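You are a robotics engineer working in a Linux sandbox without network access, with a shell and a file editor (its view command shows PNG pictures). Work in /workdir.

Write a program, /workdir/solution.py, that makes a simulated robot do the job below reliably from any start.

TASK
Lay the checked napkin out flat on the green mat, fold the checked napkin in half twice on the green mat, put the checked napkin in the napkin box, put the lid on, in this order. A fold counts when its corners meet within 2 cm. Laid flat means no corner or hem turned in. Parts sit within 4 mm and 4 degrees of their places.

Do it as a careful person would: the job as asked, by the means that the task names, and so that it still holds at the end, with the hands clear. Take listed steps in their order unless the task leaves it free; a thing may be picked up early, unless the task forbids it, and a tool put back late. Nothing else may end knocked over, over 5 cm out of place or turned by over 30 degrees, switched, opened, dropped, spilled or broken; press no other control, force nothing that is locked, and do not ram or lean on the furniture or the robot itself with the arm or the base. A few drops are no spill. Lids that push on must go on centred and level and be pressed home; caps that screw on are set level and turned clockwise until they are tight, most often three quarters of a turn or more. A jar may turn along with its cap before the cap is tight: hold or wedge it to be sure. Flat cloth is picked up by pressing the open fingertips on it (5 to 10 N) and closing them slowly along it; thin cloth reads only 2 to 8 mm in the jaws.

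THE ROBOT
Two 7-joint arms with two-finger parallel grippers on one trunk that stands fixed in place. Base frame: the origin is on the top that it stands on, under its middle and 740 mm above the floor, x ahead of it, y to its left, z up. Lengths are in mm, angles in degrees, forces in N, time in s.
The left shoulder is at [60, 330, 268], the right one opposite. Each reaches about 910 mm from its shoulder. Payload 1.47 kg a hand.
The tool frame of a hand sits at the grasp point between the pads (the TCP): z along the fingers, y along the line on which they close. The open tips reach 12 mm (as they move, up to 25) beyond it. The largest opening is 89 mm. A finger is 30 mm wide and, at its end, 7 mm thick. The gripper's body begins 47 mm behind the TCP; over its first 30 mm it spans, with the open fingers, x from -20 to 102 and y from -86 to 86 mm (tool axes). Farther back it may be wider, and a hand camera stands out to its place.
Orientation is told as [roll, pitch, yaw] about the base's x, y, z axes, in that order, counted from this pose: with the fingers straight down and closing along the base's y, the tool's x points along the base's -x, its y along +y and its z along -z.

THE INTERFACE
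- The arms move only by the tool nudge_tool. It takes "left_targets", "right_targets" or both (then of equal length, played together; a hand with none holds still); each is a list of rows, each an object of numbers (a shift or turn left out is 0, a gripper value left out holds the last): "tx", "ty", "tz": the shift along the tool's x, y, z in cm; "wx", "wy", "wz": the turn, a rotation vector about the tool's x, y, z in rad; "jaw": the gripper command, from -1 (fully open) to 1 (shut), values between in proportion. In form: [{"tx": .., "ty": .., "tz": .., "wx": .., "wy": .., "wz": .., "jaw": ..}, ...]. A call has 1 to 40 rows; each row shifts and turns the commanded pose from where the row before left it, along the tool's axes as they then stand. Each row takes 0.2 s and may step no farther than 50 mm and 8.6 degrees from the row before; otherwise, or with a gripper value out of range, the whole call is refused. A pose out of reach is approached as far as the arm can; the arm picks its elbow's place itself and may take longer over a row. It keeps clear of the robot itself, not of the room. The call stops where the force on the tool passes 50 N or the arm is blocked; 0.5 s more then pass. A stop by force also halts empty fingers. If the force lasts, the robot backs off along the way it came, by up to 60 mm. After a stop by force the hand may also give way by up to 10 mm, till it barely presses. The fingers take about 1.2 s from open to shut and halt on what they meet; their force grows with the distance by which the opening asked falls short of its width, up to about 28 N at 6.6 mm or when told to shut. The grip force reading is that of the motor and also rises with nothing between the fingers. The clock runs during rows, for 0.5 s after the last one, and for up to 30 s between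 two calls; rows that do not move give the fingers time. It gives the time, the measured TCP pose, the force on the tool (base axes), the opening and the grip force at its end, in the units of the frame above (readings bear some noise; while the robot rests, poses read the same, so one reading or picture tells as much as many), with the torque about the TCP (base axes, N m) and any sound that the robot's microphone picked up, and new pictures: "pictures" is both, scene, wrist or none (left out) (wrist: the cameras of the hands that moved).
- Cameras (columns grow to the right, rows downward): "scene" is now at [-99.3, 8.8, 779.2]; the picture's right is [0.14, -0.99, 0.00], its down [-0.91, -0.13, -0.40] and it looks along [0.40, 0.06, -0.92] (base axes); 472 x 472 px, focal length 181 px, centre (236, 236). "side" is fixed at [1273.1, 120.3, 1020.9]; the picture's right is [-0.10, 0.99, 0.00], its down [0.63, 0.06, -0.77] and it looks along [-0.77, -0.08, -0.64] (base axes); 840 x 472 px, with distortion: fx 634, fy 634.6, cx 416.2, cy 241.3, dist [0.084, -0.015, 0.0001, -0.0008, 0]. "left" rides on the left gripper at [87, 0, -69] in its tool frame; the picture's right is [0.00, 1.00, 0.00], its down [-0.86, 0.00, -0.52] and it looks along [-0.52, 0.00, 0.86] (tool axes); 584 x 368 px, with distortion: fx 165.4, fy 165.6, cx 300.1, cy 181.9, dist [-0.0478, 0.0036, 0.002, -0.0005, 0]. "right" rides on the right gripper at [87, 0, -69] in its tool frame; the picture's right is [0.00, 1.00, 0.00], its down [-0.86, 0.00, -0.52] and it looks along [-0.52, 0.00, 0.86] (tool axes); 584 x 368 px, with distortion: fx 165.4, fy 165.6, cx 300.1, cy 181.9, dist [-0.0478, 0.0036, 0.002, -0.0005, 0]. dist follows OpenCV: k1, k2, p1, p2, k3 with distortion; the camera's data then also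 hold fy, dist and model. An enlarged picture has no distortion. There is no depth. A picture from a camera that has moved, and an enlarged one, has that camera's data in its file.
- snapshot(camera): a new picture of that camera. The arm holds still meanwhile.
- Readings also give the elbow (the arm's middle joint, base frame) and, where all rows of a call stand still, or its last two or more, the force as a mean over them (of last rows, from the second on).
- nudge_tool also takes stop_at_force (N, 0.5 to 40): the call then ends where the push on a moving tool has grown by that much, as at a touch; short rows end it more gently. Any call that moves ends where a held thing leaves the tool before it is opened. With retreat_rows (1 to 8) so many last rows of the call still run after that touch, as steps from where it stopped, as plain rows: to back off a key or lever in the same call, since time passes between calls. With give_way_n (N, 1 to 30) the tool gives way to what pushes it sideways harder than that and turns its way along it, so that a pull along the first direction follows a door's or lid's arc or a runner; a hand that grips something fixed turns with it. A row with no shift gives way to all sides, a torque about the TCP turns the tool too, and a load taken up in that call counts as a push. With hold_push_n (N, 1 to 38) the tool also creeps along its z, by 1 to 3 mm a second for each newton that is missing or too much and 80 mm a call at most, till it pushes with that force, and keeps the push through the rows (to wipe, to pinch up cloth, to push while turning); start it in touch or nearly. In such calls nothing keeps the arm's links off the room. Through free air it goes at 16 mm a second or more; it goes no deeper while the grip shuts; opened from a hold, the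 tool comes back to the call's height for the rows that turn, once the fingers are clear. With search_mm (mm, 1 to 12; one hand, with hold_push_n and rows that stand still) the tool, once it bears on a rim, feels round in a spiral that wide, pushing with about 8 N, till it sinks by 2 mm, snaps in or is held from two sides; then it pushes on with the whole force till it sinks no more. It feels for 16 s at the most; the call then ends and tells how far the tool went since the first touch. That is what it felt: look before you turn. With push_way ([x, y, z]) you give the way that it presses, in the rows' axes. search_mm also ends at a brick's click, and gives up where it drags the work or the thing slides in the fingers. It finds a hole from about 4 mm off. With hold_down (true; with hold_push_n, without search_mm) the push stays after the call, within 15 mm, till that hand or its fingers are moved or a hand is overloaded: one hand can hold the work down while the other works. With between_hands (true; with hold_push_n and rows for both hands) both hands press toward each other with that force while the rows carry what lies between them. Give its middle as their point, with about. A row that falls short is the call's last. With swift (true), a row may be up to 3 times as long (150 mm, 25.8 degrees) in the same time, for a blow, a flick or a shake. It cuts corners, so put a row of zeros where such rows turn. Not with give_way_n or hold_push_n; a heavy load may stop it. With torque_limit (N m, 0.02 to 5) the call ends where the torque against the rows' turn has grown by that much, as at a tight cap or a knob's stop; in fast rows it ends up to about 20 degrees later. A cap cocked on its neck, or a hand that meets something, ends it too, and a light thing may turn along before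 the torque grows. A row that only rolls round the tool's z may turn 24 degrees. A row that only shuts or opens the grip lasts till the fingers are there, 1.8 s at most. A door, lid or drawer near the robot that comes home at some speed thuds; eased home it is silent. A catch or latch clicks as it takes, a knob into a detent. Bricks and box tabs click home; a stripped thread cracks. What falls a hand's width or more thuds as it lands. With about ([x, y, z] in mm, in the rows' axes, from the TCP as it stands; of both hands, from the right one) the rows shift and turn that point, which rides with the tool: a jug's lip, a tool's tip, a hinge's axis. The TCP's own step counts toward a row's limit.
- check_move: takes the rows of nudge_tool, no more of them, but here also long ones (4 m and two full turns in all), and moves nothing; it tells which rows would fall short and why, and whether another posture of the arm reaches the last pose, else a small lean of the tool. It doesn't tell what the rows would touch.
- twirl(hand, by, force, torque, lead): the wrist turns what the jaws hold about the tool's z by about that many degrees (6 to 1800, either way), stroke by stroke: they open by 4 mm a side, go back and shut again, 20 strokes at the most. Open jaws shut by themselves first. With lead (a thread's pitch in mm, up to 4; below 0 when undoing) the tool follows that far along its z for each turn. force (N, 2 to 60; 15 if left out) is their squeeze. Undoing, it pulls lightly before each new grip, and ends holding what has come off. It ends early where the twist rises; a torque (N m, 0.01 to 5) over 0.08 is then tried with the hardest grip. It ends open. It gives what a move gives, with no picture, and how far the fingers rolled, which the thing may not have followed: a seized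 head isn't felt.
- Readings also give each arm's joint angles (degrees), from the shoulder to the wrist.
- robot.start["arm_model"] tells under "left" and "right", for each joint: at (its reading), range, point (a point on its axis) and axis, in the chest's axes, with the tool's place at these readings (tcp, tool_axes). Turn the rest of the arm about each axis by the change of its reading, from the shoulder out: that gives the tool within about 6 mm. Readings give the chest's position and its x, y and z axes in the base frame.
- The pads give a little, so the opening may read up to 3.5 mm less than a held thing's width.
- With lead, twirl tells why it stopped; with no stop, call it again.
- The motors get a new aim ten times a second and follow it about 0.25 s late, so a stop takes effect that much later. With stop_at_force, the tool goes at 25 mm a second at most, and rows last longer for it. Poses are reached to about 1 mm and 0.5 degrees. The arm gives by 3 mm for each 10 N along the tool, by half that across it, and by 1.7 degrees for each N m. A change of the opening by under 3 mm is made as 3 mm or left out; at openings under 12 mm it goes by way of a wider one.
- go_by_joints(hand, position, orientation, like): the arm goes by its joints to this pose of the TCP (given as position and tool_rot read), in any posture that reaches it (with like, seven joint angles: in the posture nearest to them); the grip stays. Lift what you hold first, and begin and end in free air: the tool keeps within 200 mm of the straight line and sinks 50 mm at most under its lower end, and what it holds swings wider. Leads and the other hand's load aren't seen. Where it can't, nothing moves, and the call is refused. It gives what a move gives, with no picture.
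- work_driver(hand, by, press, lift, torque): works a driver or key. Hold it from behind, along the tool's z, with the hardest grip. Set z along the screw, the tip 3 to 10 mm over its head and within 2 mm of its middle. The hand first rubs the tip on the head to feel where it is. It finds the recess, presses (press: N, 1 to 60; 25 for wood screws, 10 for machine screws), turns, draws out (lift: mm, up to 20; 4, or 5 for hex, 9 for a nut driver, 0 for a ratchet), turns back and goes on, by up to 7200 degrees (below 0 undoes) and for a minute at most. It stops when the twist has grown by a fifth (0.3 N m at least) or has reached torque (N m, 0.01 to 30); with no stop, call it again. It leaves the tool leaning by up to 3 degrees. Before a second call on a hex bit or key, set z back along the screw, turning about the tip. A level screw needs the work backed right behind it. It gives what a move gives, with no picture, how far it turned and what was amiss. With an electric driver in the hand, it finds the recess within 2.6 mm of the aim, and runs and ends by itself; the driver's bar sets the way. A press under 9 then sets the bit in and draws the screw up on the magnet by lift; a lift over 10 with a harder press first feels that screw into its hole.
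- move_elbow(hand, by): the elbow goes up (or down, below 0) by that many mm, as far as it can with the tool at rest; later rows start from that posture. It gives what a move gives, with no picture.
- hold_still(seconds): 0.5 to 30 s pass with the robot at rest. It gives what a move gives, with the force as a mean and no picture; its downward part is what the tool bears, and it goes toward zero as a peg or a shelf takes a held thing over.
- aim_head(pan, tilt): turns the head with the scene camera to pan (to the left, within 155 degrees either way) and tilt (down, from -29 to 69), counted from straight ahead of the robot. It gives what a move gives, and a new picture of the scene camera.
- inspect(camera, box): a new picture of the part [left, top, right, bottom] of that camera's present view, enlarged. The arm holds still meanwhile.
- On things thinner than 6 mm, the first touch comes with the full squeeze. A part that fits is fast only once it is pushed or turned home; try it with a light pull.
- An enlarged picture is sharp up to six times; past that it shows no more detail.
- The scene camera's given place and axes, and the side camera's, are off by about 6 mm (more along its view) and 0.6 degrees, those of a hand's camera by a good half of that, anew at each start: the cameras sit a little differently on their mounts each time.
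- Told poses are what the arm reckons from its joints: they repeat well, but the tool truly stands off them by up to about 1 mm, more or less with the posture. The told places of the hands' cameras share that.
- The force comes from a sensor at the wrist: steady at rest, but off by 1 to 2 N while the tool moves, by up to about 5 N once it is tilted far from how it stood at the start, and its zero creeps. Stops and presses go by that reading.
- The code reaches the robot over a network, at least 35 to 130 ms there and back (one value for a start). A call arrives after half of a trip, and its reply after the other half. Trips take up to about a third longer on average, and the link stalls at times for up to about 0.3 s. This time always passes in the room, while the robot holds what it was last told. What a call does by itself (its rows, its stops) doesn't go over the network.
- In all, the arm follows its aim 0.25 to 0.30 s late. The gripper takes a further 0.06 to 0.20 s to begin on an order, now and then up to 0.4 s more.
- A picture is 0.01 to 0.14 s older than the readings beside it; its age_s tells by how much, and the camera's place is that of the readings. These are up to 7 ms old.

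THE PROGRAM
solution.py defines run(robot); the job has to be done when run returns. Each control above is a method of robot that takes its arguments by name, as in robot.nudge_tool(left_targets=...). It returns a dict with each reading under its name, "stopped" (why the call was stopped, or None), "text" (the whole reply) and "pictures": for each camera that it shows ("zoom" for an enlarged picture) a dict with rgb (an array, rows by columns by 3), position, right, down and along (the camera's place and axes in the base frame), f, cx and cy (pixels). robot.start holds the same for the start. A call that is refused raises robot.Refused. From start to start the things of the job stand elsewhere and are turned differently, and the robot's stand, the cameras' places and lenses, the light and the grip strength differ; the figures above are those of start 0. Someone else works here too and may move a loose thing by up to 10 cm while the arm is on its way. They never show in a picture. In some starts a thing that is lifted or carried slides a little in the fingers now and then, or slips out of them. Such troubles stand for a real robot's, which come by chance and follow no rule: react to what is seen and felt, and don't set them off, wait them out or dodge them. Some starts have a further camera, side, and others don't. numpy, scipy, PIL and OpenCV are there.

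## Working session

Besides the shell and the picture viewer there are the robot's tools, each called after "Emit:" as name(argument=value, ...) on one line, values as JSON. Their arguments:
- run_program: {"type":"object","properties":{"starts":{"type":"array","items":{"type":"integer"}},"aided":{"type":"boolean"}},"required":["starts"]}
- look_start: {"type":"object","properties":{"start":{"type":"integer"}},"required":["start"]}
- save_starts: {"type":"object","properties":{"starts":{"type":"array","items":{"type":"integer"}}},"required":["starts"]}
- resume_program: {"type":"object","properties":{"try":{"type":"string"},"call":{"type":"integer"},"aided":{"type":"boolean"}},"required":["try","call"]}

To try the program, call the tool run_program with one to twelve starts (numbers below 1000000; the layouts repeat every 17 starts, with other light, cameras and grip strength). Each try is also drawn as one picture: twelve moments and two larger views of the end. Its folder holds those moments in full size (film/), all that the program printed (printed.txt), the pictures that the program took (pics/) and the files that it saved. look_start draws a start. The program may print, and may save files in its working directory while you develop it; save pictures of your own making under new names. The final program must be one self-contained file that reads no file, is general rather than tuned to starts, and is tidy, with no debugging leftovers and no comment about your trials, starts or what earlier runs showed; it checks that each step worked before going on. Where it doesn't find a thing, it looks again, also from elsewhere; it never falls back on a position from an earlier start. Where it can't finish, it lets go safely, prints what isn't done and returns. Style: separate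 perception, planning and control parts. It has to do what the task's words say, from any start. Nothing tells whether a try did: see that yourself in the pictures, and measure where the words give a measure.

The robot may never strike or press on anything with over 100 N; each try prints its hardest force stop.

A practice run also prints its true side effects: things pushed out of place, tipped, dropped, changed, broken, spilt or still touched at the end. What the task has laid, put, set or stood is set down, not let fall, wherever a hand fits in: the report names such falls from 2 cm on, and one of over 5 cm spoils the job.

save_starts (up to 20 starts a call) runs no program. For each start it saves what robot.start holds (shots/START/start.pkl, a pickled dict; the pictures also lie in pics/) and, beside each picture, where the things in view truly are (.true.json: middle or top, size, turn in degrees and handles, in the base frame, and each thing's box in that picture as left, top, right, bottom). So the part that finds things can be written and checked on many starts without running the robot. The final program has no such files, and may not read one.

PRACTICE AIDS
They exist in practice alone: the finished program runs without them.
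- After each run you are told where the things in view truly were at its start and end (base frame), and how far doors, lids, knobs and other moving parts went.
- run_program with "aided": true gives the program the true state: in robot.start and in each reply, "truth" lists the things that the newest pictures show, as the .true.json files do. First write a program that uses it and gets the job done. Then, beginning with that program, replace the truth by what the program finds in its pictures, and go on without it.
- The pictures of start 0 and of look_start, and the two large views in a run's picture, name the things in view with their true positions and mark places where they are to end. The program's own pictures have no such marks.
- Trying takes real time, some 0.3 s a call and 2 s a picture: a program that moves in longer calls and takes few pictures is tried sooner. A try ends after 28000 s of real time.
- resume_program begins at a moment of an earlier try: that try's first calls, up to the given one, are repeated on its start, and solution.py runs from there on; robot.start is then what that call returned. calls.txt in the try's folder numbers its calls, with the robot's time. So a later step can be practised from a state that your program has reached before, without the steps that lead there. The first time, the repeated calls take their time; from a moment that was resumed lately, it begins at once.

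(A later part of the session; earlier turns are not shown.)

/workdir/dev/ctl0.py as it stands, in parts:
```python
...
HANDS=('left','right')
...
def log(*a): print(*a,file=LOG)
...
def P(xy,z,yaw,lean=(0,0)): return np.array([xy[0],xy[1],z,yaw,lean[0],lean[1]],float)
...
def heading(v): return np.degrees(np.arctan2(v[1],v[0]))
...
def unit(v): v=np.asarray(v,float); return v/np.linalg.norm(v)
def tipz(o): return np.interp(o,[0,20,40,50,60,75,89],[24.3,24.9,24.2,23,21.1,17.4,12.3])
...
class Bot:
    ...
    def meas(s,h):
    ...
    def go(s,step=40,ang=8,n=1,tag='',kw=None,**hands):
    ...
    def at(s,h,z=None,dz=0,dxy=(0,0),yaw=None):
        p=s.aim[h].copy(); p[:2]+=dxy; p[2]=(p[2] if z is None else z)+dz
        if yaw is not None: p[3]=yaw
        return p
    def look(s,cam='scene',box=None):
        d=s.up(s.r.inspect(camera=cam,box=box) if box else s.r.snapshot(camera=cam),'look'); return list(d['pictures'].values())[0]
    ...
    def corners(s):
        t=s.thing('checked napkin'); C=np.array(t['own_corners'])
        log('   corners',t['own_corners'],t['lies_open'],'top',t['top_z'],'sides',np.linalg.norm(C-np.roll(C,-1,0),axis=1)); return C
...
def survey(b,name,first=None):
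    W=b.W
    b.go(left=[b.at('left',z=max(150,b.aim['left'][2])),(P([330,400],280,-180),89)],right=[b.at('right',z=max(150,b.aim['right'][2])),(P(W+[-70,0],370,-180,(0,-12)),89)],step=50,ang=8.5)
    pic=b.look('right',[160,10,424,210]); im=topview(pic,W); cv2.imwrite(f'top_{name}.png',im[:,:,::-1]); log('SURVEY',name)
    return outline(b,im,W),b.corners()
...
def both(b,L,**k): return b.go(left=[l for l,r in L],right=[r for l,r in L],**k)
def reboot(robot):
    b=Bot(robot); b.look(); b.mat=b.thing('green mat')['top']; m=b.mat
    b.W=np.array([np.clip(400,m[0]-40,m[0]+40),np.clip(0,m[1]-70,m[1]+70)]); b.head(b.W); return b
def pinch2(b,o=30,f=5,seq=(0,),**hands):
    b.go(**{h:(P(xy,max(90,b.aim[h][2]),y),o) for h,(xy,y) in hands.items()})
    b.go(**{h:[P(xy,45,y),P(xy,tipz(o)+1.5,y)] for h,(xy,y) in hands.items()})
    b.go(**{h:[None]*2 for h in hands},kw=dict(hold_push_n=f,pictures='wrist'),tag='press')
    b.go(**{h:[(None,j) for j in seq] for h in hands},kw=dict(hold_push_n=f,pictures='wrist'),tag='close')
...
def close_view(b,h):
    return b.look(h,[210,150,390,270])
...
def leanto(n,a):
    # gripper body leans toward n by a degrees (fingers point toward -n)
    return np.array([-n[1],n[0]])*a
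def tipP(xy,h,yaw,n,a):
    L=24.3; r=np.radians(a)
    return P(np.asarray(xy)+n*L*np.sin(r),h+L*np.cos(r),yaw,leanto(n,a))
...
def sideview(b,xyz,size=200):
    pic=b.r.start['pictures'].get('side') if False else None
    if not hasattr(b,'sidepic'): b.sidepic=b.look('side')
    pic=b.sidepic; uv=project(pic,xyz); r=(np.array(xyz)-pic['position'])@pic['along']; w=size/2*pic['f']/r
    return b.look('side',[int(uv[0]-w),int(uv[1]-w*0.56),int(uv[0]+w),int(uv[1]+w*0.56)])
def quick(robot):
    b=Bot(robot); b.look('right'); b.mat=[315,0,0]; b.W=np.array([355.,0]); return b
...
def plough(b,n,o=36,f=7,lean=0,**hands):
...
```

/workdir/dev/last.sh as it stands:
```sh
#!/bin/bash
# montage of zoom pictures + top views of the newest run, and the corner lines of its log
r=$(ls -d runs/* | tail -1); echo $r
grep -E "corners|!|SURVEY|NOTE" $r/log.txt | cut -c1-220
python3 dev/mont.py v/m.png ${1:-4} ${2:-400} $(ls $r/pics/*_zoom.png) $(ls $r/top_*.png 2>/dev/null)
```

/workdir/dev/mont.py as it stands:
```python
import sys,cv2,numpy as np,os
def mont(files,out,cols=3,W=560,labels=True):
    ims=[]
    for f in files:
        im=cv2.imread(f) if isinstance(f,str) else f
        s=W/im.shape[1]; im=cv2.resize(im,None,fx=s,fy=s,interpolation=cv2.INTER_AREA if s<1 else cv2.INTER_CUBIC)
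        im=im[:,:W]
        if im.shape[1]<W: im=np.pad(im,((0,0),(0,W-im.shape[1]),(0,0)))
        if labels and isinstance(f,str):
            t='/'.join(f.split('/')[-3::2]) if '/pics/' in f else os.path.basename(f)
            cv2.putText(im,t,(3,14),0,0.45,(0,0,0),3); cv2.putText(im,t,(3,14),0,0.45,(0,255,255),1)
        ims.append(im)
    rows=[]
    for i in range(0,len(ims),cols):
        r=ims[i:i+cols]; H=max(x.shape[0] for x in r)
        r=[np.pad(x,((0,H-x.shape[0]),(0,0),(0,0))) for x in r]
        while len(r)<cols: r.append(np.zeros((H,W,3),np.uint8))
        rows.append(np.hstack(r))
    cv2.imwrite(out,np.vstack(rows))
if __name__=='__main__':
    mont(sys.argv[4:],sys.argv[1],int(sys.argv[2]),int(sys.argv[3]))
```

View /workdir/v/m.png

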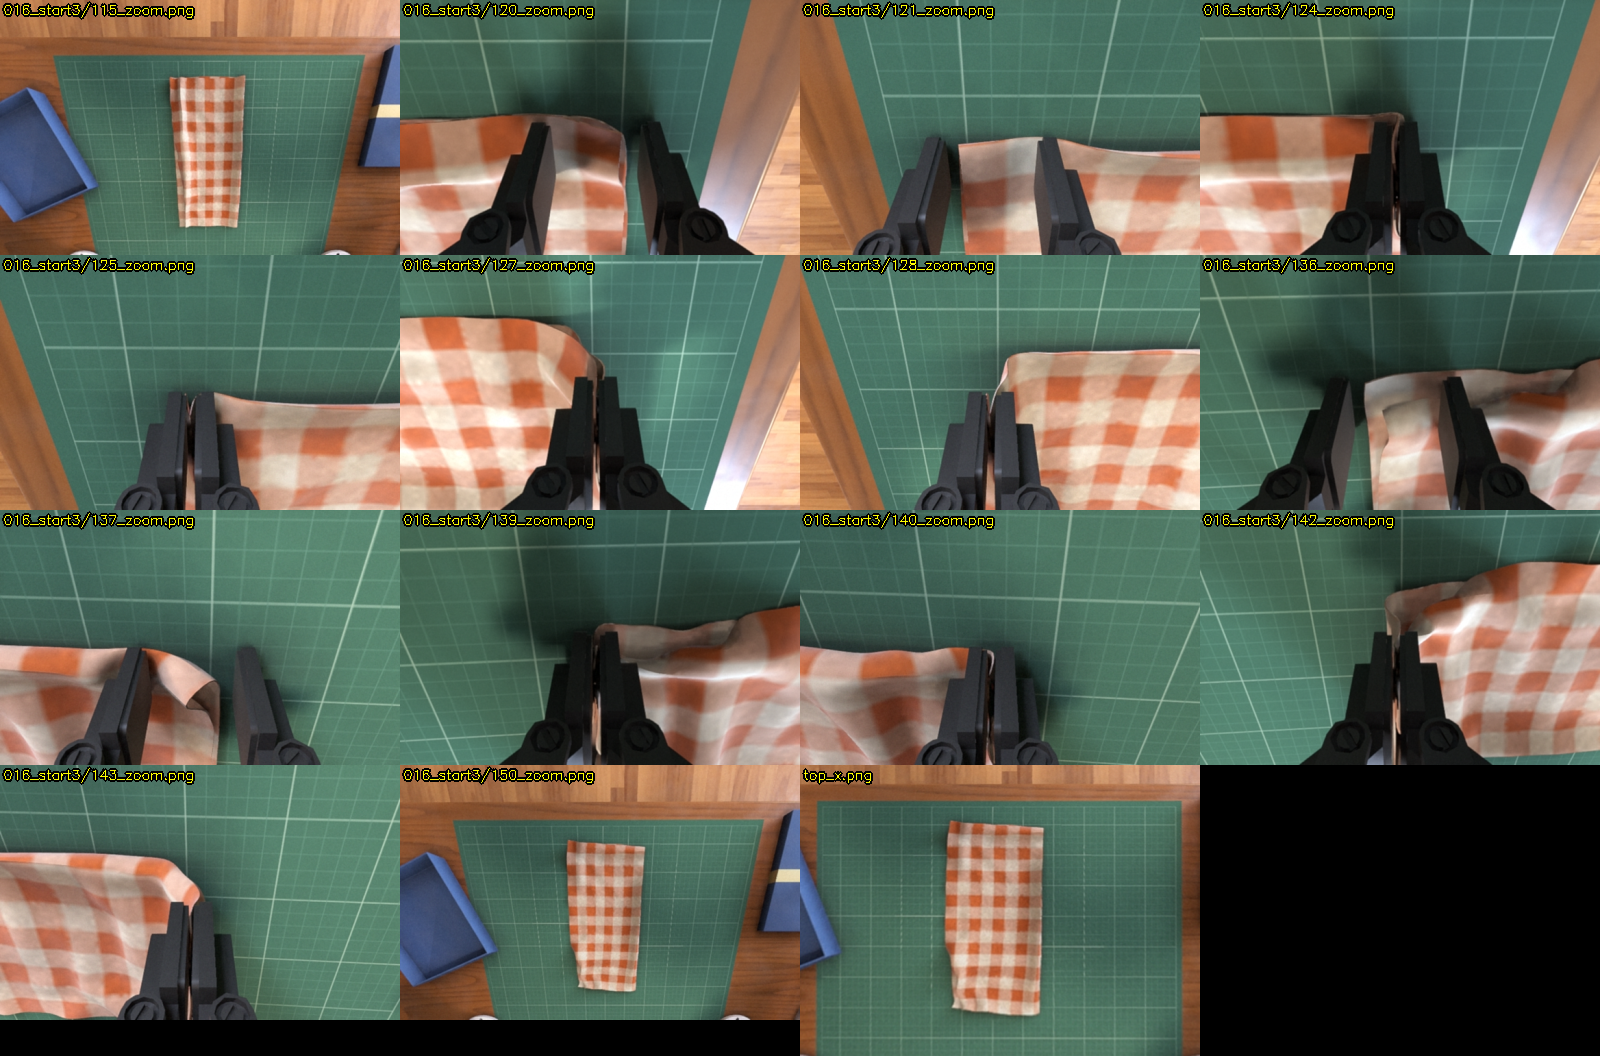

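```bash
cd /workdir && cat >> dev/ctl0.py <<'E'
def grabedge(b,A,B,n,pl,pr,bite=28,o=34,side=17,f=7,lean=0):
    e=unit(A-B); gl=A-e*side+n*(bite-o/2); gr=B+e*side+n*(bite-o/2)
    ex=120-np.linalg.norm(gl-gr)
    if ex>0: gl=gl+e*ex/2; gr=gr-e*ex/2
    yl=heading(e)+180*round((pl-heading(e))/180); yr=heading(e)+180*round((pr-heading(e))/180)
    b.go(left=(P(gl+e*30,150,yl),o),right=(P(gr-e*30,150,yr),o))
    plough(b,n,o,f,lean,left=(gl,yl),right=(gr,yr)); return gl+n*(o-3)/2,gr+n*(o-3)/2,yl,yr
def letgo(b,n,iron=30):
    b.go(**{h:[(b.at(h,dxy=-n*j/2),j) for j in (12,20,28)]+[None] for h in HANDS}); b.corners()
    if iron: b.go(**{h:b.at(h,dxy=-n*iron) for h in HANDS},step=6); b.corners()
    close_view(b,'left'); close_view(b,'right')
    b.go(**{h:b.at(h,z=70) for h in HANDS})
def zfold(b,A,B,pl,pr,centre,top,bot,hz=5,tag='',iron=25):
    C=b.corners()[:,:2]; e=unit(A-B); n=np.array([e[1],-e[0]]); n*=np.sign(n@(C.mean(0)-A))
    gl,gr,yl,yr=grabedge(b,A,B,n,pl,pr); mid=(gl+gr)/2; d=(gl-gr)/2
    def pr_(c,h): return tipP(c+d,h,yl,n,0),tipP(c-d,h,yr,n,0)
    hem=centre-n*78; apex=hem+n*140
    both(b,[pr_(mid+n*20,100),pr_(apex-n*215,305)],step=30); b.corners()
    both(b,[pr_(apex-n*200,288),pr_(apex-n*100,240),pr_(apex,135)],step=18); C=b.corners()
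    b.look('left',[150,30,450,220]); b.look('right',[150,30,450,220])
    hb=C[bot][:,:2].mean(0); t=hb+n*20; t=t+e*((apex-t)@e); log('NOTE target',t,'planned hem',hem)
    both(b,[pr_(apex+(t-apex)*0.55,72),pr_(apex+(t-apex)*0.92,hz+14),pr_(t,hz)],step=15); b.corners()
    letgo(b,n,iron)
    b.go(left=P(t+d+e*40,150,yl),right=P(t-d-e*40,150,yr))
    O,C=survey(b,'fold'+tag); return O,C
E
cp dev/ctl0.py solution.py && cat >> solution.py <<'E'
def run(robot):
    b=reboot(robot); C=b.corners()[:,:2]
    O,C=zfold(b,C[1],C[0],-180,-180,np.array([350,0.]),[0,1],[2,3],tag='1')
    C=C[:,:2]; A=(C[0]+C[3])/2; ys=O[np.abs(O[:,0]-A[0]+30)<10,1]; B=np.array([A[0],ys.min()]); log('NOTE',A,B)
    O,C=zfold(b,A,B,-90,-270,np.array([350,0.]),[0,3],[1,2],tag='2',hz=8)
    ym=np.percentile(O[:,1],[8,92]); x=np.median(O[(np.abs(O[:,1]-ym.mean())<40)&(O[:,0]<350),0]); n=np.array([1.,0])
    gl,gr,yl,yr=grabedge(b,np.array([x,ym[1]]),np.array([x,ym[0]]),n,-90,-270,bite=28,o=36,f=8,lean=3); mid=(gl+gr)/2; d=(gl-gr)/2
    def pr_(c,h): return tipP(c+d,h,yl,n,0),tipP(c-d,h,yr,n,0)
    both(b,[pr_(mid+n*30,70),pr_(mid+n*130,170)],step=20); b.corners(); sideview(b,[*(mid+n*130),90],400)
    both(b,[pr_(mid+n*120,135),pr_(mid+n*80,105),pr_(mid+n*0,20),pr_(mid-n*10,9)],step=15); b.corners(); letgo(b,n,0)
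    b.go(left=b.at('left',dxy=[40,60]),right=b.at('right',dxy=[40,-60])); survey(b,'moved'); sideview(b,[350,0,0],300)
E
```

```text
(no output)
```

Emit:
resume_program(try="007_start3", call=63, aided=true)

```text
start 3: the program crashed; ended at 208 s after 44 calls; force stops 0; side effects: none; picture: runs/017_start3/film.png
truly, at the start (base frame, mm): checked napkin middle [316.0, 19.0, 19.0], its own corners [[391.0, -25.0, 1.0], [338.0, 65.0, 1.0], [356.0, 58.0, 36.0], [243.0, -88.0, 6.0]], 22% lying open; green mat top [315.0, 0.0, 0.0], turned 90.0 degrees; napkin box top [345.0, 248.0, 4.0], turned -158.0 degrees; napkin box middle [345.0, 248.0, 20.0], turned -158.0 degrees; bow lid middle [368.0, -260.0, 22.0], turned -38.0 degrees
truly, at the end (base frame, mm): checked napkin middle [440.0, -41.0, 8.0], its own corners [[495.0, 63.0, 8.0], [487.0, 50.0, 1.0], [540.0, -29.0, 1.0], [413.0, -55.0, 3.0]], 31% lying open; green mat top [315.0, 0.0, 0.0], turned 90.0 degrees; napkin box top [345.0, 389.0, 4.0], turned -158.0 degrees; napkin box middle [345.0, 389.0, 20.0], turned -158.0 degrees; bow lid middle [439.0, -440.0, 22.0], turned 0.0 degrees
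  return _methods._mean(a, axis=axis, dtype=dtype,
  ret = ret.dtype.type(ret / rcount)
Traceback (most recent call last):
  File "solution.py", line 296, in run
    gl,gr,yl,yr=grabedge(b,np.array([x,ym[1]]),np.array([x,ym[0]]),n,-90,-270,bite=28,o=36,f=8,lean=3); mid=(gl+gr)/2; d=(gl-gr)/2
                ~~~~~~~~^^^^^^^^^^^^^^^^^^^^^^^^^^^^^^^^^^^^^^^^^^^^^^^^^^^^^^^^^^^^^^^^^^^^^^^^^^^^^^
  File "solution.py", line 269, in grabedge
    yl=heading(e)+180*round((pl-heading(e))/180); yr=heading(e)+180*round((pr-heading(e))/180)
                      ~~~~~^^^^^^^^^^^^^^^^^^^^^
ValueError: cannot convert float NaN to integer
```

```bash
cd /workdir && dev/last.sh 6 290
```

```text
runs/017_start3
   corners [[456.0, 146.0, 13.0], [153.0, 150.0, 15.0], [154.0, -152.0, 1.0], [451.0, -144.0, 1.0]] 0.95 top 15.0 sides [303.  302.3 297.1 290.3]
   corners [[456.0, 146.0, 13.0], [153.0, 150.0, 15.0], [154.0, -152.0, 1.0], [451.0, -144.0, 1.0]] 0.95 top 15.0 sides [303.  302.3 297.1 290.3]
NOTE [(7.5, 12.0, [0.9, 1.8, 8.7]), (6.4, 7.5, [-0.1, 1.5, 7.6])]
   corners [[455.0, 122.0, 6.0], [171.0, 127.0, 1.0], [154.0, -151.0, 1.0], [454.0, -143.0, 1.0]] 0.88 top 14.0 sides [284.1 278.5 300.1 265. ]
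   corners [[501.0, 151.0, 309.0], [213.0, 161.0, 299.0], [190.0, 174.0, 24.0], [492.0, 159.0, 28.0]] 0.11 top 313.0 sides [288.3 276.3 302.4 281.3]
   corners [[498.0, -65.0, 140.0], [210.0, -53.0, 128.0], [195.0, 127.0, 13.0], [492.0, 115.0, 14.0]] 0.63 top 142.0 sides [288.5 214.1 297.2 219.8]
NOTE target [351.3 100.9] planned hem [351.  78.]
   corners [[499.0, 98.0, 11.0], [215.0, 106.0, 2.0], [195.0, 131.0, 15.0], [493.0, 125.0, 15.0]] 0.48 top 16.0 sides [284.3  34.6 298.1  27.9]
   corners [[500.0, 112.0, 5.0], [205.0, 119.0, 2.0], [189.0, 129.0, 13.0], [498.0, 140.0, 1.0]] 0.49 top 18.0 sides [295.1  21.8 309.4  28.4]
   corners [[501.0, 137.0, 5.0], [205.0, 143.0, 2.0], [189.0, 153.0, 13.0], [498.0, 165.0, 1.0]] 0.5 top 17.0 sides [296.1  21.8 309.5  28.4]
SURVEY fold1
   corners [[499.0, 139.0, 4.0], [209.0, 141.0, 9.0], [190.0, 153.0, 13.0], [496.0, 160.0, 11.0]] 0.5 top 17.0 sides [290.   22.8 306.1  22.3]
NOTE [497.5 149.5] [497.5   8. ]
   corners [[499.0, 139.0, 4.0], [209.0, 141.0, 9.0], [190.0, 153.0, 13.0], [496.0, 160.0, 11.0]] 0.5 top 17.0 sides [290.   22.8 306.1  22.3]
NOTE [(1.7, 27.7, [1.9, 0.4, 6.3]), (4.1, 4.9, [2.2, 0.9, 6.7])]
   corners [[475.0, 128.0, 1.0], [212.0, 139.0, 9.0], [193.0, 150.0, 13.0], [478.0, 150.0, 1.0]] 0.48 top 14.0 sides [263.4  22.3 285.3  22.2]
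   corners [[505.0, 52.0, 299.0], [508.0, 52.0, 22.0], [477.0, -13.0, 8.0], [549.0, -52.0, 179.0]] 0.09 top 312.0 sides [277.   73.4 189.6 164.8]
   corners [[291.0, 52.0, 128.0], [451.0, 51.0, 1.0], [486.0, -16.0, 1.0], [333.0, -42.0, 13.0]] 0.36 top 141.0 sides [204.3  75.6 155.7 154.4]
NOTE target [448.5   0. ] planned hem [428.   0.]
   corners [[452.0, 52.0, 2.0], [458.0, 50.0, 1.0], [496.0, -24.0, 1.0], [367.0, -47.0, 3.0]] 0.31 top 37.0 sides [  6.4  83.2 131.  130.5]
   corners [[465.0, 55.0, 4.0], [461.0, 51.0, 1.0], [505.0, -20.0, 2.0], [382.0, -51.0, 3.0]] 0.3 top 45.0 sides [  6.4  83.5 126.9 134.6]
   corners [[489.0, 55.0, 4.0], [485.0, 51.0, 1.0], [525.0, -17.0, 5.0], [407.0, -52.0, 3.0]] 0.29 top 45.0 sides [  6.4  79.  123.1 134.8]
SURVEY fold2
   corners [[495.0, 63.0, 8.0], [487.0, 50.0, 1.0], [540.0, -29.0, 1.0], [413.0, -55.0, 3.0]] 0.31 top 42.0 sides [ 16.8  95.1 129.6 143.8]
```

View /workdir/v/m.png

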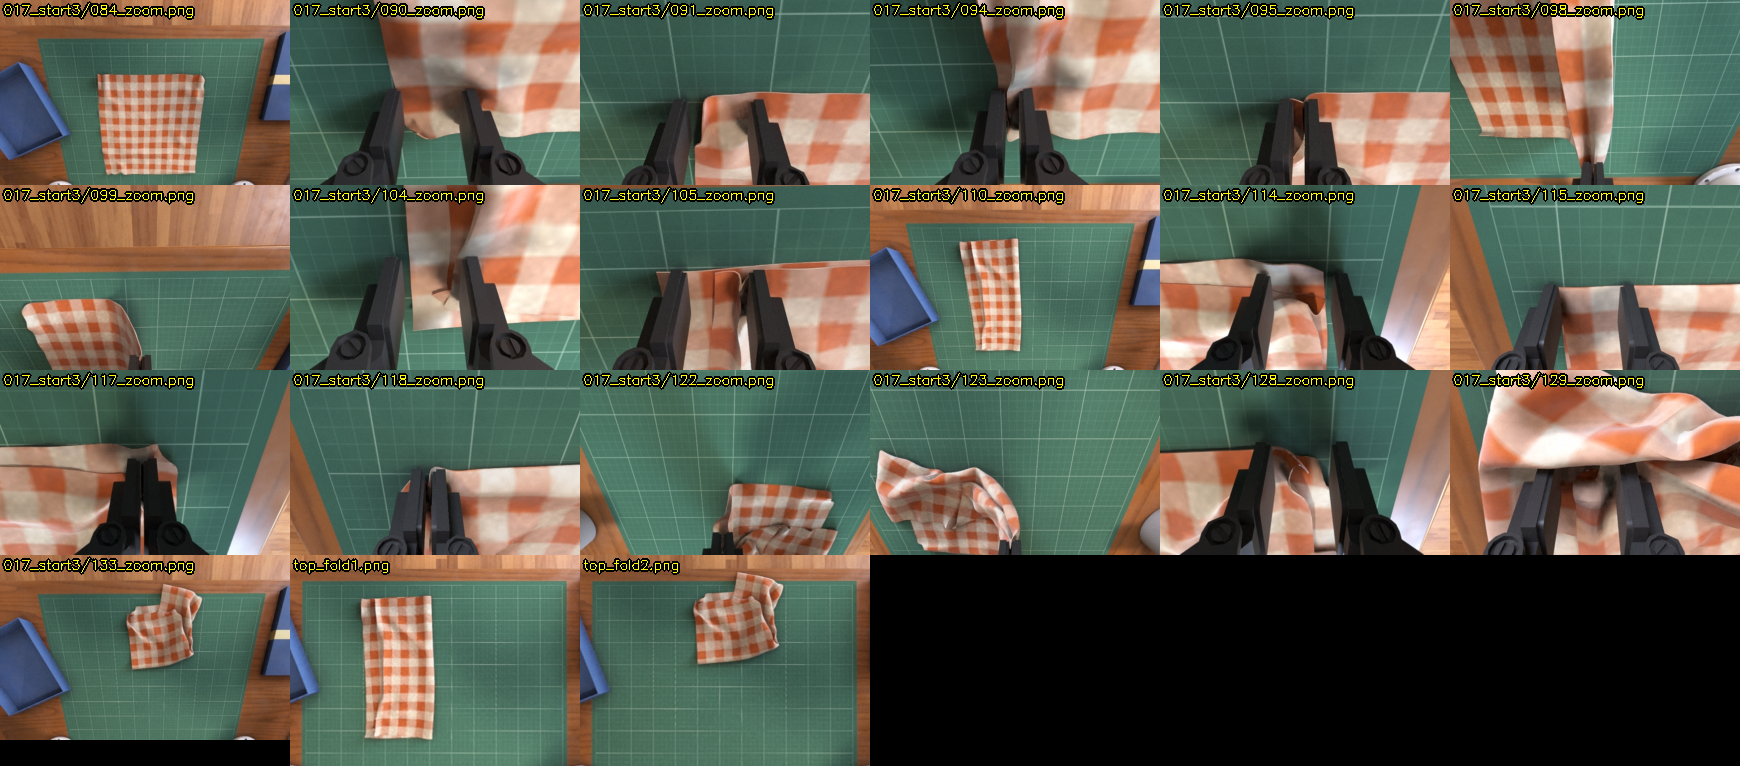

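```bash
cd /workdir && grep -n -B1 "SURVEY fold1" runs/012_start3/log.txt | cut -c1-40; cp dev/ctl0.py solution.py && cat >> solution.py <<'E'
def run(robot):
    b=quick(robot); h='right'; n=np.array([0,1.]); b.go(right=P([400,-80],150,-180))
    for x,lean in ((485,2),(420,5),(355,0),(290,3.5),(225,8)):
        C=b.corners(); yb=np.interp(x,[C[1][0],C[0][0]],[C[1][1],C[0][1]]); yt=np.interp(x,[C[2][0],C[3][0]],[C[2][1],C[3][1]])
        y0,y1=min(yb,yt)-6,max(yb,yt)+27; o=y1-y0; g=np.array([x,(y0+y1)/2]); L=leanto(-n,lean); g=g-n*24*np.sin(np.radians(lean))
        b.go(right=[(P(g,60,-180,L),o),P(g,40,-180,L),P(g,tipz(o)+4+lean*0.3,-180,L)]); b.go(right=[None]*3); m0=np.array(b.st[h+'_moment']); f0=np.array(b.st[h+'_force'])
        b.go(right=[None]*4,kw=dict(hold_push_n=8)); log('NOTE lean',lean,'o',round(o),'off',round(yb-yt),'M',(np.array(b.st[h+'_moment'])-m0)*1000,'F',np.array(b.st[h+'_force'])-f0,b.meas(h))
        seq=list(np.arange(o-6,11,-6))+[0]
        b.go(right=[(b.at(h,dxy=n*(o-max(j,3))/2),j) for j in seq]+[None]*3); log('NOTE ->',b.st[h+'_opening'],b.st[h+'_gripper_force'],b.st[h+'_force'])
        b.look(h,[190,130,410,270])
        b.go(right=b.at(h,dz=35,dxy=n*30),step=15); b.look(h,[190,110,410,250])
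        b.go(right=b.at(h,dz=-31,dxy=-n*30),step=15); b.go(right=(b.at(h,dxy=-n*12),26)); b.go(right=b.at(h,z=60))
    survey(b,'x')
E
```

```text
35-[23 126s c178.4] look l:[ 331.2  400.
36:SURVEY fold1
```

Emit:
resume_program(try="012_start3", call=86, aided=true)

```text
start 3: the program ran to its end; ended at 241 s after 54 calls; force stops 0; side effects: none; picture: runs/018_start3/film.png
truly, at the start (base frame, mm): checked napkin middle [316.0, 19.0, 19.0], its own corners [[391.0, -25.0, 1.0], [338.0, 65.0, 1.0], [356.0, 58.0, 36.0], [243.0, -88.0, 6.0]], 22% lying open; green mat top [315.0, 0.0, 0.0], turned 90.0 degrees; napkin box top [345.0, 248.0, 4.0], turned -158.0 degrees; napkin box middle [345.0, 248.0, 20.0], turned -158.0 degrees; bow lid middle [368.0, -260.0, 22.0], turned -38.0 degrees
truly, at the end (base frame, mm): checked napkin middle [364.0, -2.0, 3.0], its own corners [[529.0, -48.0, 3.0], [251.0, -101.0, 1.0], [217.0, -76.0, 1.0], [511.0, -61.0, 1.0]], 48% lying open; green mat top [315.0, 0.0, 0.0], turned 90.0 degrees; napkin box top [345.0, 389.0, 4.0], turned -158.0 degrees; napkin box middle [345.0, 389.0, 20.0], turned -158.0 degrees; bow lid middle [439.0, -440.0, 22.0], turned 0.0 degrees
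```

```bash
cd /workdir && dev/last.sh 4 400 | grep -v corners
```

```text
runs/018_start3
NOTE lean 2 o 37 off 4 M [-120.  100.   10.] F [-1.5 -1.9  8.2] [ 487.3  -55.2   25.7 -180.     1.8   -0.3]
NOTE -> 4.1 6.5 [-0.7, -1.4, 8.6]
NOTE lean 5 o 40 off -7 M [-70.  80.  30.] F [-0.1 -1.9  5.4] [ 419.6  -55.6   25.5 -180.1    5.1    0.2]
NOTE -> 4.1 4.3 [-0.4, -1.7, 7.8]
NOTE lean 0 o 46 off -13 M [150.  60.  50.] F [-1.5  0.6  7.2] [ 354.   -68.2   24.  -179.7    0.7   -0.2]
NOTE -> 9.6 27.1 [-0.3, -3.1, 14.0]
NOTE lean 3.5 o 48 off -15 M [-190.   10.  -60.] F [-2.9 -1.9  8.2] [ 287.3  -80.7   24.7 -180.2    3.     0.1]
NOTE -> 2.9 12.3 [0.9, -2.3, 9.4]
NOTE lean 8 o 47 off -14 M [-90.  20. -50.] F [-2.1 -0.9  5.3] [ 225.4  -79.8   26.9 -179.7    8.1    0. ]
NOTE -> 1.7 26.9 [-0.1, -0.4, 3.1]
SURVEY x
```

View /workdir/v/m.png

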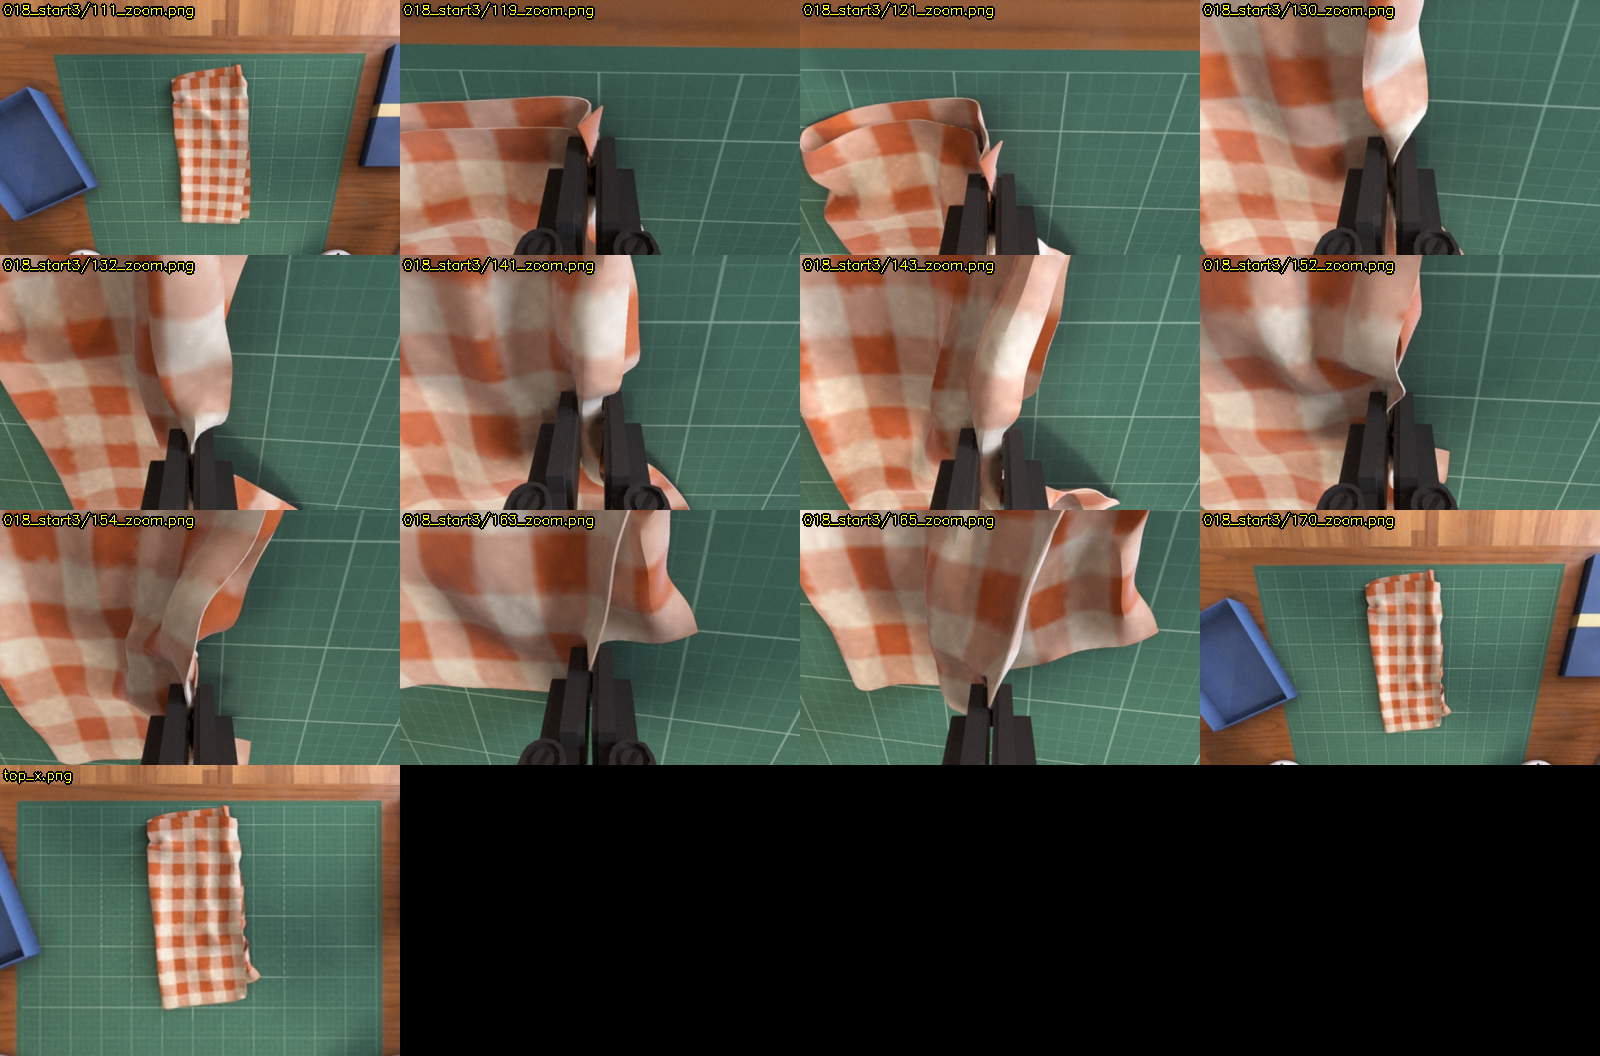

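```bash
cd /workdir && cat >> dev/ctl0.py <<'E'
def plough(b,n,o=36,f=7,lean=0,**hands):
    L=leanto(-n,lean); sh=-n*24*np.sin(np.radians(lean))
    b.go(**{h:[(P(xy+sh,max(70,b.aim[h][2]),y,L),o),P(xy+sh,40,y,L),P(xy+sh,tipz(o)+3+0.3*lean,y,L)] for h,(xy,y) in hands.items()})
    b.go(**{h:[None]*3 for h in hands},kw=dict(hold_push_n=f),tag='press')
    seq=list(np.arange(o-6,11,-6))+[0]
    b.go(**{h:[(b.at(h,dxy=n*(o-max(j,3))/2),j) for j in seq]+[None]*3 for h in hands},tag='close')
    log('NOTE',[(b.st[h+'_opening'],b.st[h+'_gripper_force'],b.st[h+'_force']) for h in hands]); b.corners()
    for h in hands: b.look(h,[190,130,410,270])
def midfold(b,gl,gr,yl,yr,n,end,o=44,lean=15,hz=6,tag=''):
    pinch2(b,o,8,(0,),left=(gl,yl),right=(gr,yr)); log('NOTE',[(b.st[h+'_opening'],b.st[h+'_gripper_force']) for h in HANDS]); b.corners(); close_view(b,'left'); close_view(b,'right')
    mid=(gl+gr)/2; d=(gl-gr)/2
    def pr(c,h,a): return tipP(c+d,h,yl,n,a),tipP(c-d,h,yr,n,a)
    s=end-n*205
    both(b,[pr(mid,80,0),pr(mid,160,0),pr(s,160,0)],step=20); b.corners()
    both(b,[pr(s+n*15,140,0),pr(s+n*75,108,lean*0.3),pr(s+n*160,30,lean),pr(s+n*190,hz+6,lean),pr(end,hz,lean)],step=18); b.corners()
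    b.go(**{h:[(b.at(h,dxy=n*j/2),j) for j in (12,24,36)]+[None] for h in HANDS}); b.corners(); close_view(b,'left'); close_view(b,'right')
    b.go(**{h:b.at(h,dxy=n*10,dz=40) for h in HANDS},step=15)
    e=unit(d); b.go(left=P(end+d+n*20,150,yl),right=P(end-d+n*20,150,yr))
    return survey(b,'fold'+tag)
def zfold(b,A,B,pl,pr,centre,top,bot,hz=5,tag='',lean=3.5):
    C=b.corners()[:,:2]; e=unit(A-B); n=np.array([e[1],-e[0]]); n*=np.sign(n@(C.mean(0)-A))
    gl,gr,yl,yr=grabedge(b,A,B,n,pl,pr,lean=lean); mid=(gl+gr)/2; d=(gl-gr)/2
    def pr_(c,h): return tipP(c+d,h,yl,n,0),tipP(c-d,h,yr,n,0)
    hem=centre-n*78; apex=hem+n*170
    both(b,[pr_(mid+n*20,100),pr_(apex-n*205,305)],step=30); b.corners()
    both(b,[pr_(apex-n*195,288),pr_(apex-n*105,240),pr_(apex,135)],step=18); C=b.corners()
    b.look('left',[150,30,450,220]); b.look('right',[150,30,450,220])
    hb=C[bot][:,:2].mean(0); t=hb+n*16; t=t+e*((apex-t)@e); log('NOTE target',t,'planned hem',hem)
    both(b,[pr_(apex+(t-apex)*0.55,72),pr_(apex+(t-apex)*0.92,hz+14),pr_(t,hz)],step=15); b.corners()
    letgo(b,n,0)
    b.go(left=P(t+d+e*40,150,yl),right=P(t-d-e*40,150,yr))
    O,C=survey(b,'fold'+tag); return O,C
E
cp dev/ctl0.py solution.py && cat >> solution.py <<'E'
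def run(robot):
    b=reboot(robot); C=b.corners()[:,:2]
    A=C[2]+[0,154]; B=C[3]+[0,150]; e=unit(B-A)
    b.go(left=P(A,200,-180),right=P(B,200,-180))
    O,C=midfold(b,A+e*19,B-e*17,-180,-180,np.array([0,-1.]),np.array([340,-75.]),tag='1')
    C=C[:,:2]; A=np.array([max(C[0][0],C[3][0]),min(C[0][1],C[3][1])]); ys=O[np.abs(O[:,0]-A[0]+30)<10,1]; B=np.array([A[0],ys.min()]); log('NOTE',A,B)
    O,C=zfold(b,A,B,-90,-270,np.array([350,0.]),[0,3],[1,2],tag='2',hz=8)
    ym=np.percentile(O[:,1],[8,92]); x=np.median(O[(np.abs(O[:,1]-ym.mean())<40)&(O[:,0]<O[:,0].mean()),0]); n=np.array([1.,0])
    gl,gr,yl,yr=grabedge(b,np.array([x,ym[1]]),np.array([x,ym[0]]),n,-90,-270,bite=28,o=36,f=8,lean=6); mid=(gl+gr)/2; d=(gl-gr)/2
    def pr_(c,h): return tipP(c+d,h,yl,n,0),tipP(c-d,h,yr,n,0)
    both(b,[pr_(mid+n*30,70),pr_(mid+n*130,170)],step=20); b.corners(); sideview(b,[*(mid+n*130),90],400)
    both(b,[pr_(mid+n*120,135),pr_(mid+n*80,105),pr_(mid+n*0,20),pr_(mid-n*10,9)],step=15); b.corners(); letgo(b,n,0)
    b.go(left=b.at('left',dxy=[40,60]),right=b.at('right',dxy=[40,-60])); survey(b,'moved'); sideview(b,[350,0,0],300)
E
```

```text
(no output)
```

Emit:
resume_program(try="007_start3", call=63, aided=true)

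```text
start 3: the program ran to its end; ended at 226 s after 54 calls; force stops 1, the hardest at 50 N; side effects: none; picture: runs/019_start3/film.png
truly, at the start (base frame, mm): checked napkin middle [316.0, 19.0, 19.0], its own corners [[391.0, -25.0, 1.0], [338.0, 65.0, 1.0], [356.0, 58.0, 36.0], [243.0, -88.0, 6.0]], 22% lying open; green mat top [315.0, 0.0, 0.0], turned 90.0 degrees; napkin box top [345.0, 248.0, 4.0], turned -158.0 degrees; napkin box middle [345.0, 248.0, 20.0], turned -158.0 degrees; bow lid middle [368.0, -260.0, 22.0], turned -38.0 degrees
truly, at the end (base frame, mm): checked napkin middle [367.0, 12.0, 4.0], its own corners [[424.0, 57.0, 7.0], [428.0, 83.0, 1.0], [467.0, 73.0, 1.0], [418.0, 88.0, 20.0]], 29% lying open; green mat top [315.0, 0.0, 0.0], turned 90.0 degrees; napkin box top [345.0, 389.0, 4.0], turned -158.0 degrees; napkin box middle [345.0, 389.0, 20.0], turned -158.0 degrees; bow lid middle [439.0, -440.0, 22.0], turned 0.0 degrees
```

```bash
cd /workdir && dev/last.sh 6 290
```

```text
runs/019_start3
   corners [[456.0, 146.0, 13.0], [153.0, 150.0, 15.0], [154.0, -152.0, 1.0], [451.0, -144.0, 1.0]] 0.95 top 15.0 sides [303.  302.3 297.1 290.3]
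NOTE [(2.0, 28.4), (2.3, 6.2)]
   corners [[458.0, 131.0, 12.0], [153.0, 131.0, 15.0], [146.0, -129.0, 1.0], [449.0, -134.0, 1.0]] 0.86 top 15.0 sides [305.  260.5 303.  265.4]
   corners [[488.0, 148.0, 33.0], [198.0, 155.0, 34.0], [174.0, 117.0, 29.0], [471.0, 139.0, 8.0]] 0.1 top 170.0 sides [290.1  45.2 298.6  31.5]
   corners [[493.0, 45.0, 13.0], [190.0, 56.0, 16.0], [172.0, 53.0, 13.0], [472.0, 70.0, 15.0]] 0.47 top 20.0 sides [303.2  18.5 300.5  32.7]
   corners [[493.0, 45.0, 13.0], [190.0, 54.0, 16.0], [173.0, 51.0, 13.0], [472.0, 69.0, 15.0]] 0.49 top 18.0 sides [303.1  17.5 299.5  32. ]
SURVEY fold1
   corners [[493.0, 45.0, 13.0], [190.0, 54.0, 16.0], [173.0, 51.0, 13.0], [472.0, 69.0, 15.0]] 0.49 top 18.0 sides [303.1  17.5 299.5  32. ]
NOTE [493.  45.] [493. -88.]
   corners [[493.0, 45.0, 13.0], [190.0, 54.0, 16.0], [173.0, 51.0, 13.0], [472.0, 69.0, 15.0]] 0.49 top 18.0 sides [303.1  17.5 299.5  32. ]
NOTE [(2.3, 5.1, [1.9, -1.2, 6.6]), (1.7, 28.2, [1.3, 1.7, 7.4])]
   corners [[468.0, 39.0, 1.0], [194.0, 55.0, 16.0], [176.0, 53.0, 13.0], [468.0, 73.0, 12.0]] 0.47 top 17.0 sides [274.9  18.4 292.7  35.7]
   corners [[462.0, 59.0, 302.0], [447.0, 86.0, 20.0], [454.0, 80.0, 1.0], [450.0, 86.0, 304.0]] 0.04 top 314.0 sides [283.7  21.1 303.1  29.6]
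   corners [[257.0, 61.0, 133.0], [421.0, 81.0, 1.0], [456.0, 77.0, 1.0], [245.0, 89.0, 134.0]] 0.33 top 147.0 sides [211.5  35.2 249.7  30.5]
NOTE target [422.5   0. ] planned hem [428.   0.]
   corners [[420.0, 61.0, 6.0], [428.0, 83.0, 0.0], [460.0, 78.0, 2.0], [415.0, 96.0, 14.0]] 0.28 top 31.0 sides [24.2 32.4 49.9 36.2]
   corners [[431.0, 61.0, 4.0], [430.0, 85.0, 1.0], [475.0, 77.0, 1.0], [425.0, 93.0, 18.0]] 0.29 top 31.0 sides [24.2 45.7 55.2 35.4]
SURVEY fold2
   corners [[430.0, 61.0, 6.0], [430.0, 85.0, 1.0], [471.0, 78.0, 1.0], [424.0, 93.0, 18.0]] 0.29 top 30.0 sides [24.5 41.6 52.2 34.7]
    ! stopped in row 3 (right hand): the force on the tool passed its limit at 50 N (the readings are from after the stop); the commanded pose is now the measured one
NOTE [(18.0, 0.7, [0.8, 0.1, 2.5]), (26.7, 0.1, [0.7, 0.1, 1.9])]
   corners [[427.0, 60.0, 6.0], [428.0, 85.0, 1.0], [469.0, 76.0, 1.0], [419.0, 92.0, 20.0]] 0.29 top 20.0 sides [25.5 42.  55.8 35.8]
   corners [[427.0, 60.0, 6.0], [428.0, 85.0, 1.0], [469.0, 76.0, 1.0], [420.0, 91.0, 20.0]] 0.29 top 20.0 sides [25.5 42.  54.7 34.7]
   corners [[426.0, 60.0, 6.0], [428.0, 85.0, 1.0], [469.0, 76.0, 1.0], [419.0, 91.0, 20.0]] 0.29 top 20.0 sides [25.6 42.  55.6 34.7]
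   corners [[424.0, 57.0, 7.0], [428.0, 83.0, 1.0], [467.0, 73.0, 1.0], [418.0, 88.0, 20.0]] 0.29 top 20.0 sides [27.  40.3 54.7 34.1]
SURVEY moved
   corners [[424.0, 57.0, 7.0], [428.0, 83.0, 1.0], [467.0, 73.0, 1.0], [418.0, 88.0, 20.0]] 0.29 top 20.0 sides [27.  40.3 54.7 34.1]
```

View /workdir/v/m.png

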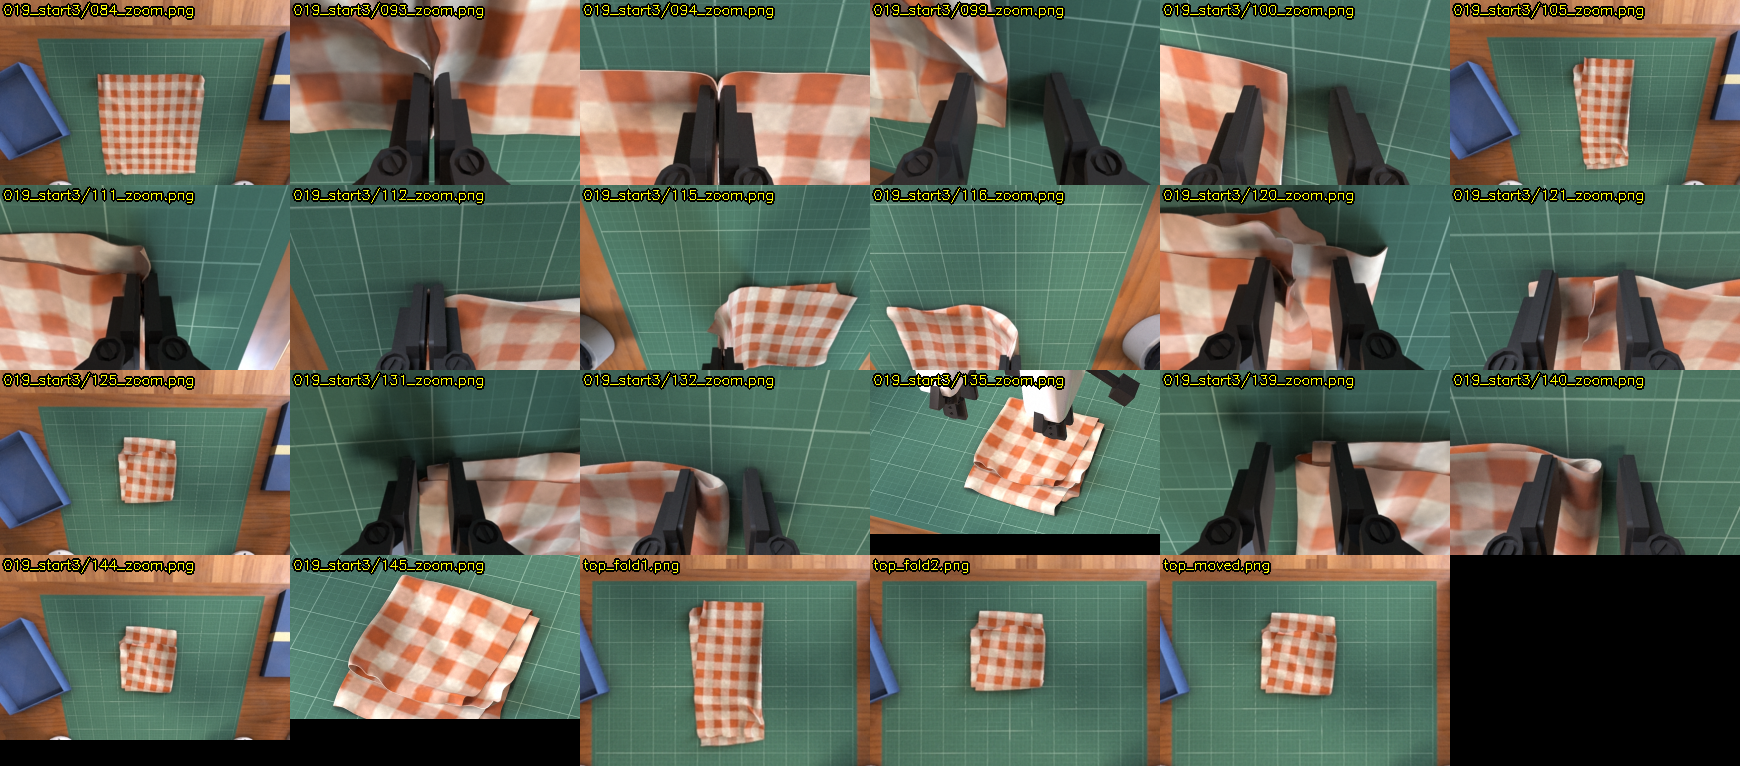

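```bash
cd /workdir && grep -B4 -A3 "passed its limit" runs/019_start3/log.txt | cut -c1-250; grep -iE "force|stop" runs/019_start3/printed.txt | head
```

```text
[39 263s c210.6] press l:[293.7  85.4  26.8 -90.3   0.3  -5.4] F[-1.6, 3.2, 8.8] o36.5 g1.2 j15,149 r:[ 293.7  -51.2   26.3 -269.8   -0.3   -4.9] F[-2.4, -4.5, 12.5] o36.5 g2.3 j32,156
    resync left [-1.8  0.4 -2.3 -0.3  0.3  0.6]
    resync right [-1.8 -0.2 -2.8  0.2 -0.3  1.1]
[40 268s c211.7] close l:[297.3  84.4  27.4 -90.6  -0.1  -5.2] F[0.8, 0.1, 2.5] o18.0 g0.7 j15,147 r:[ 294.1  -49.8   26.5 -269.4   -0.1   -4.6] F[0.7, 0.1, 1.9] o26.7 g0.1 j32,155
    ! stopped in row 3 (right hand): the force on the tool passed its limit at 50 N (the readings are from after the stop); the commanded pose is now the measured one
    resync left [-12.9  -1.    3.2  -0.3  -0.3   0.2]
    resync right [-16.1   1.4   3.9   0.4   0.2   0.3]
NOTE [(18.0, 0.7, [0.8, 0.1, 2.5]), (26.7, 0.1, [0.7, 0.1, 1.9])]
```

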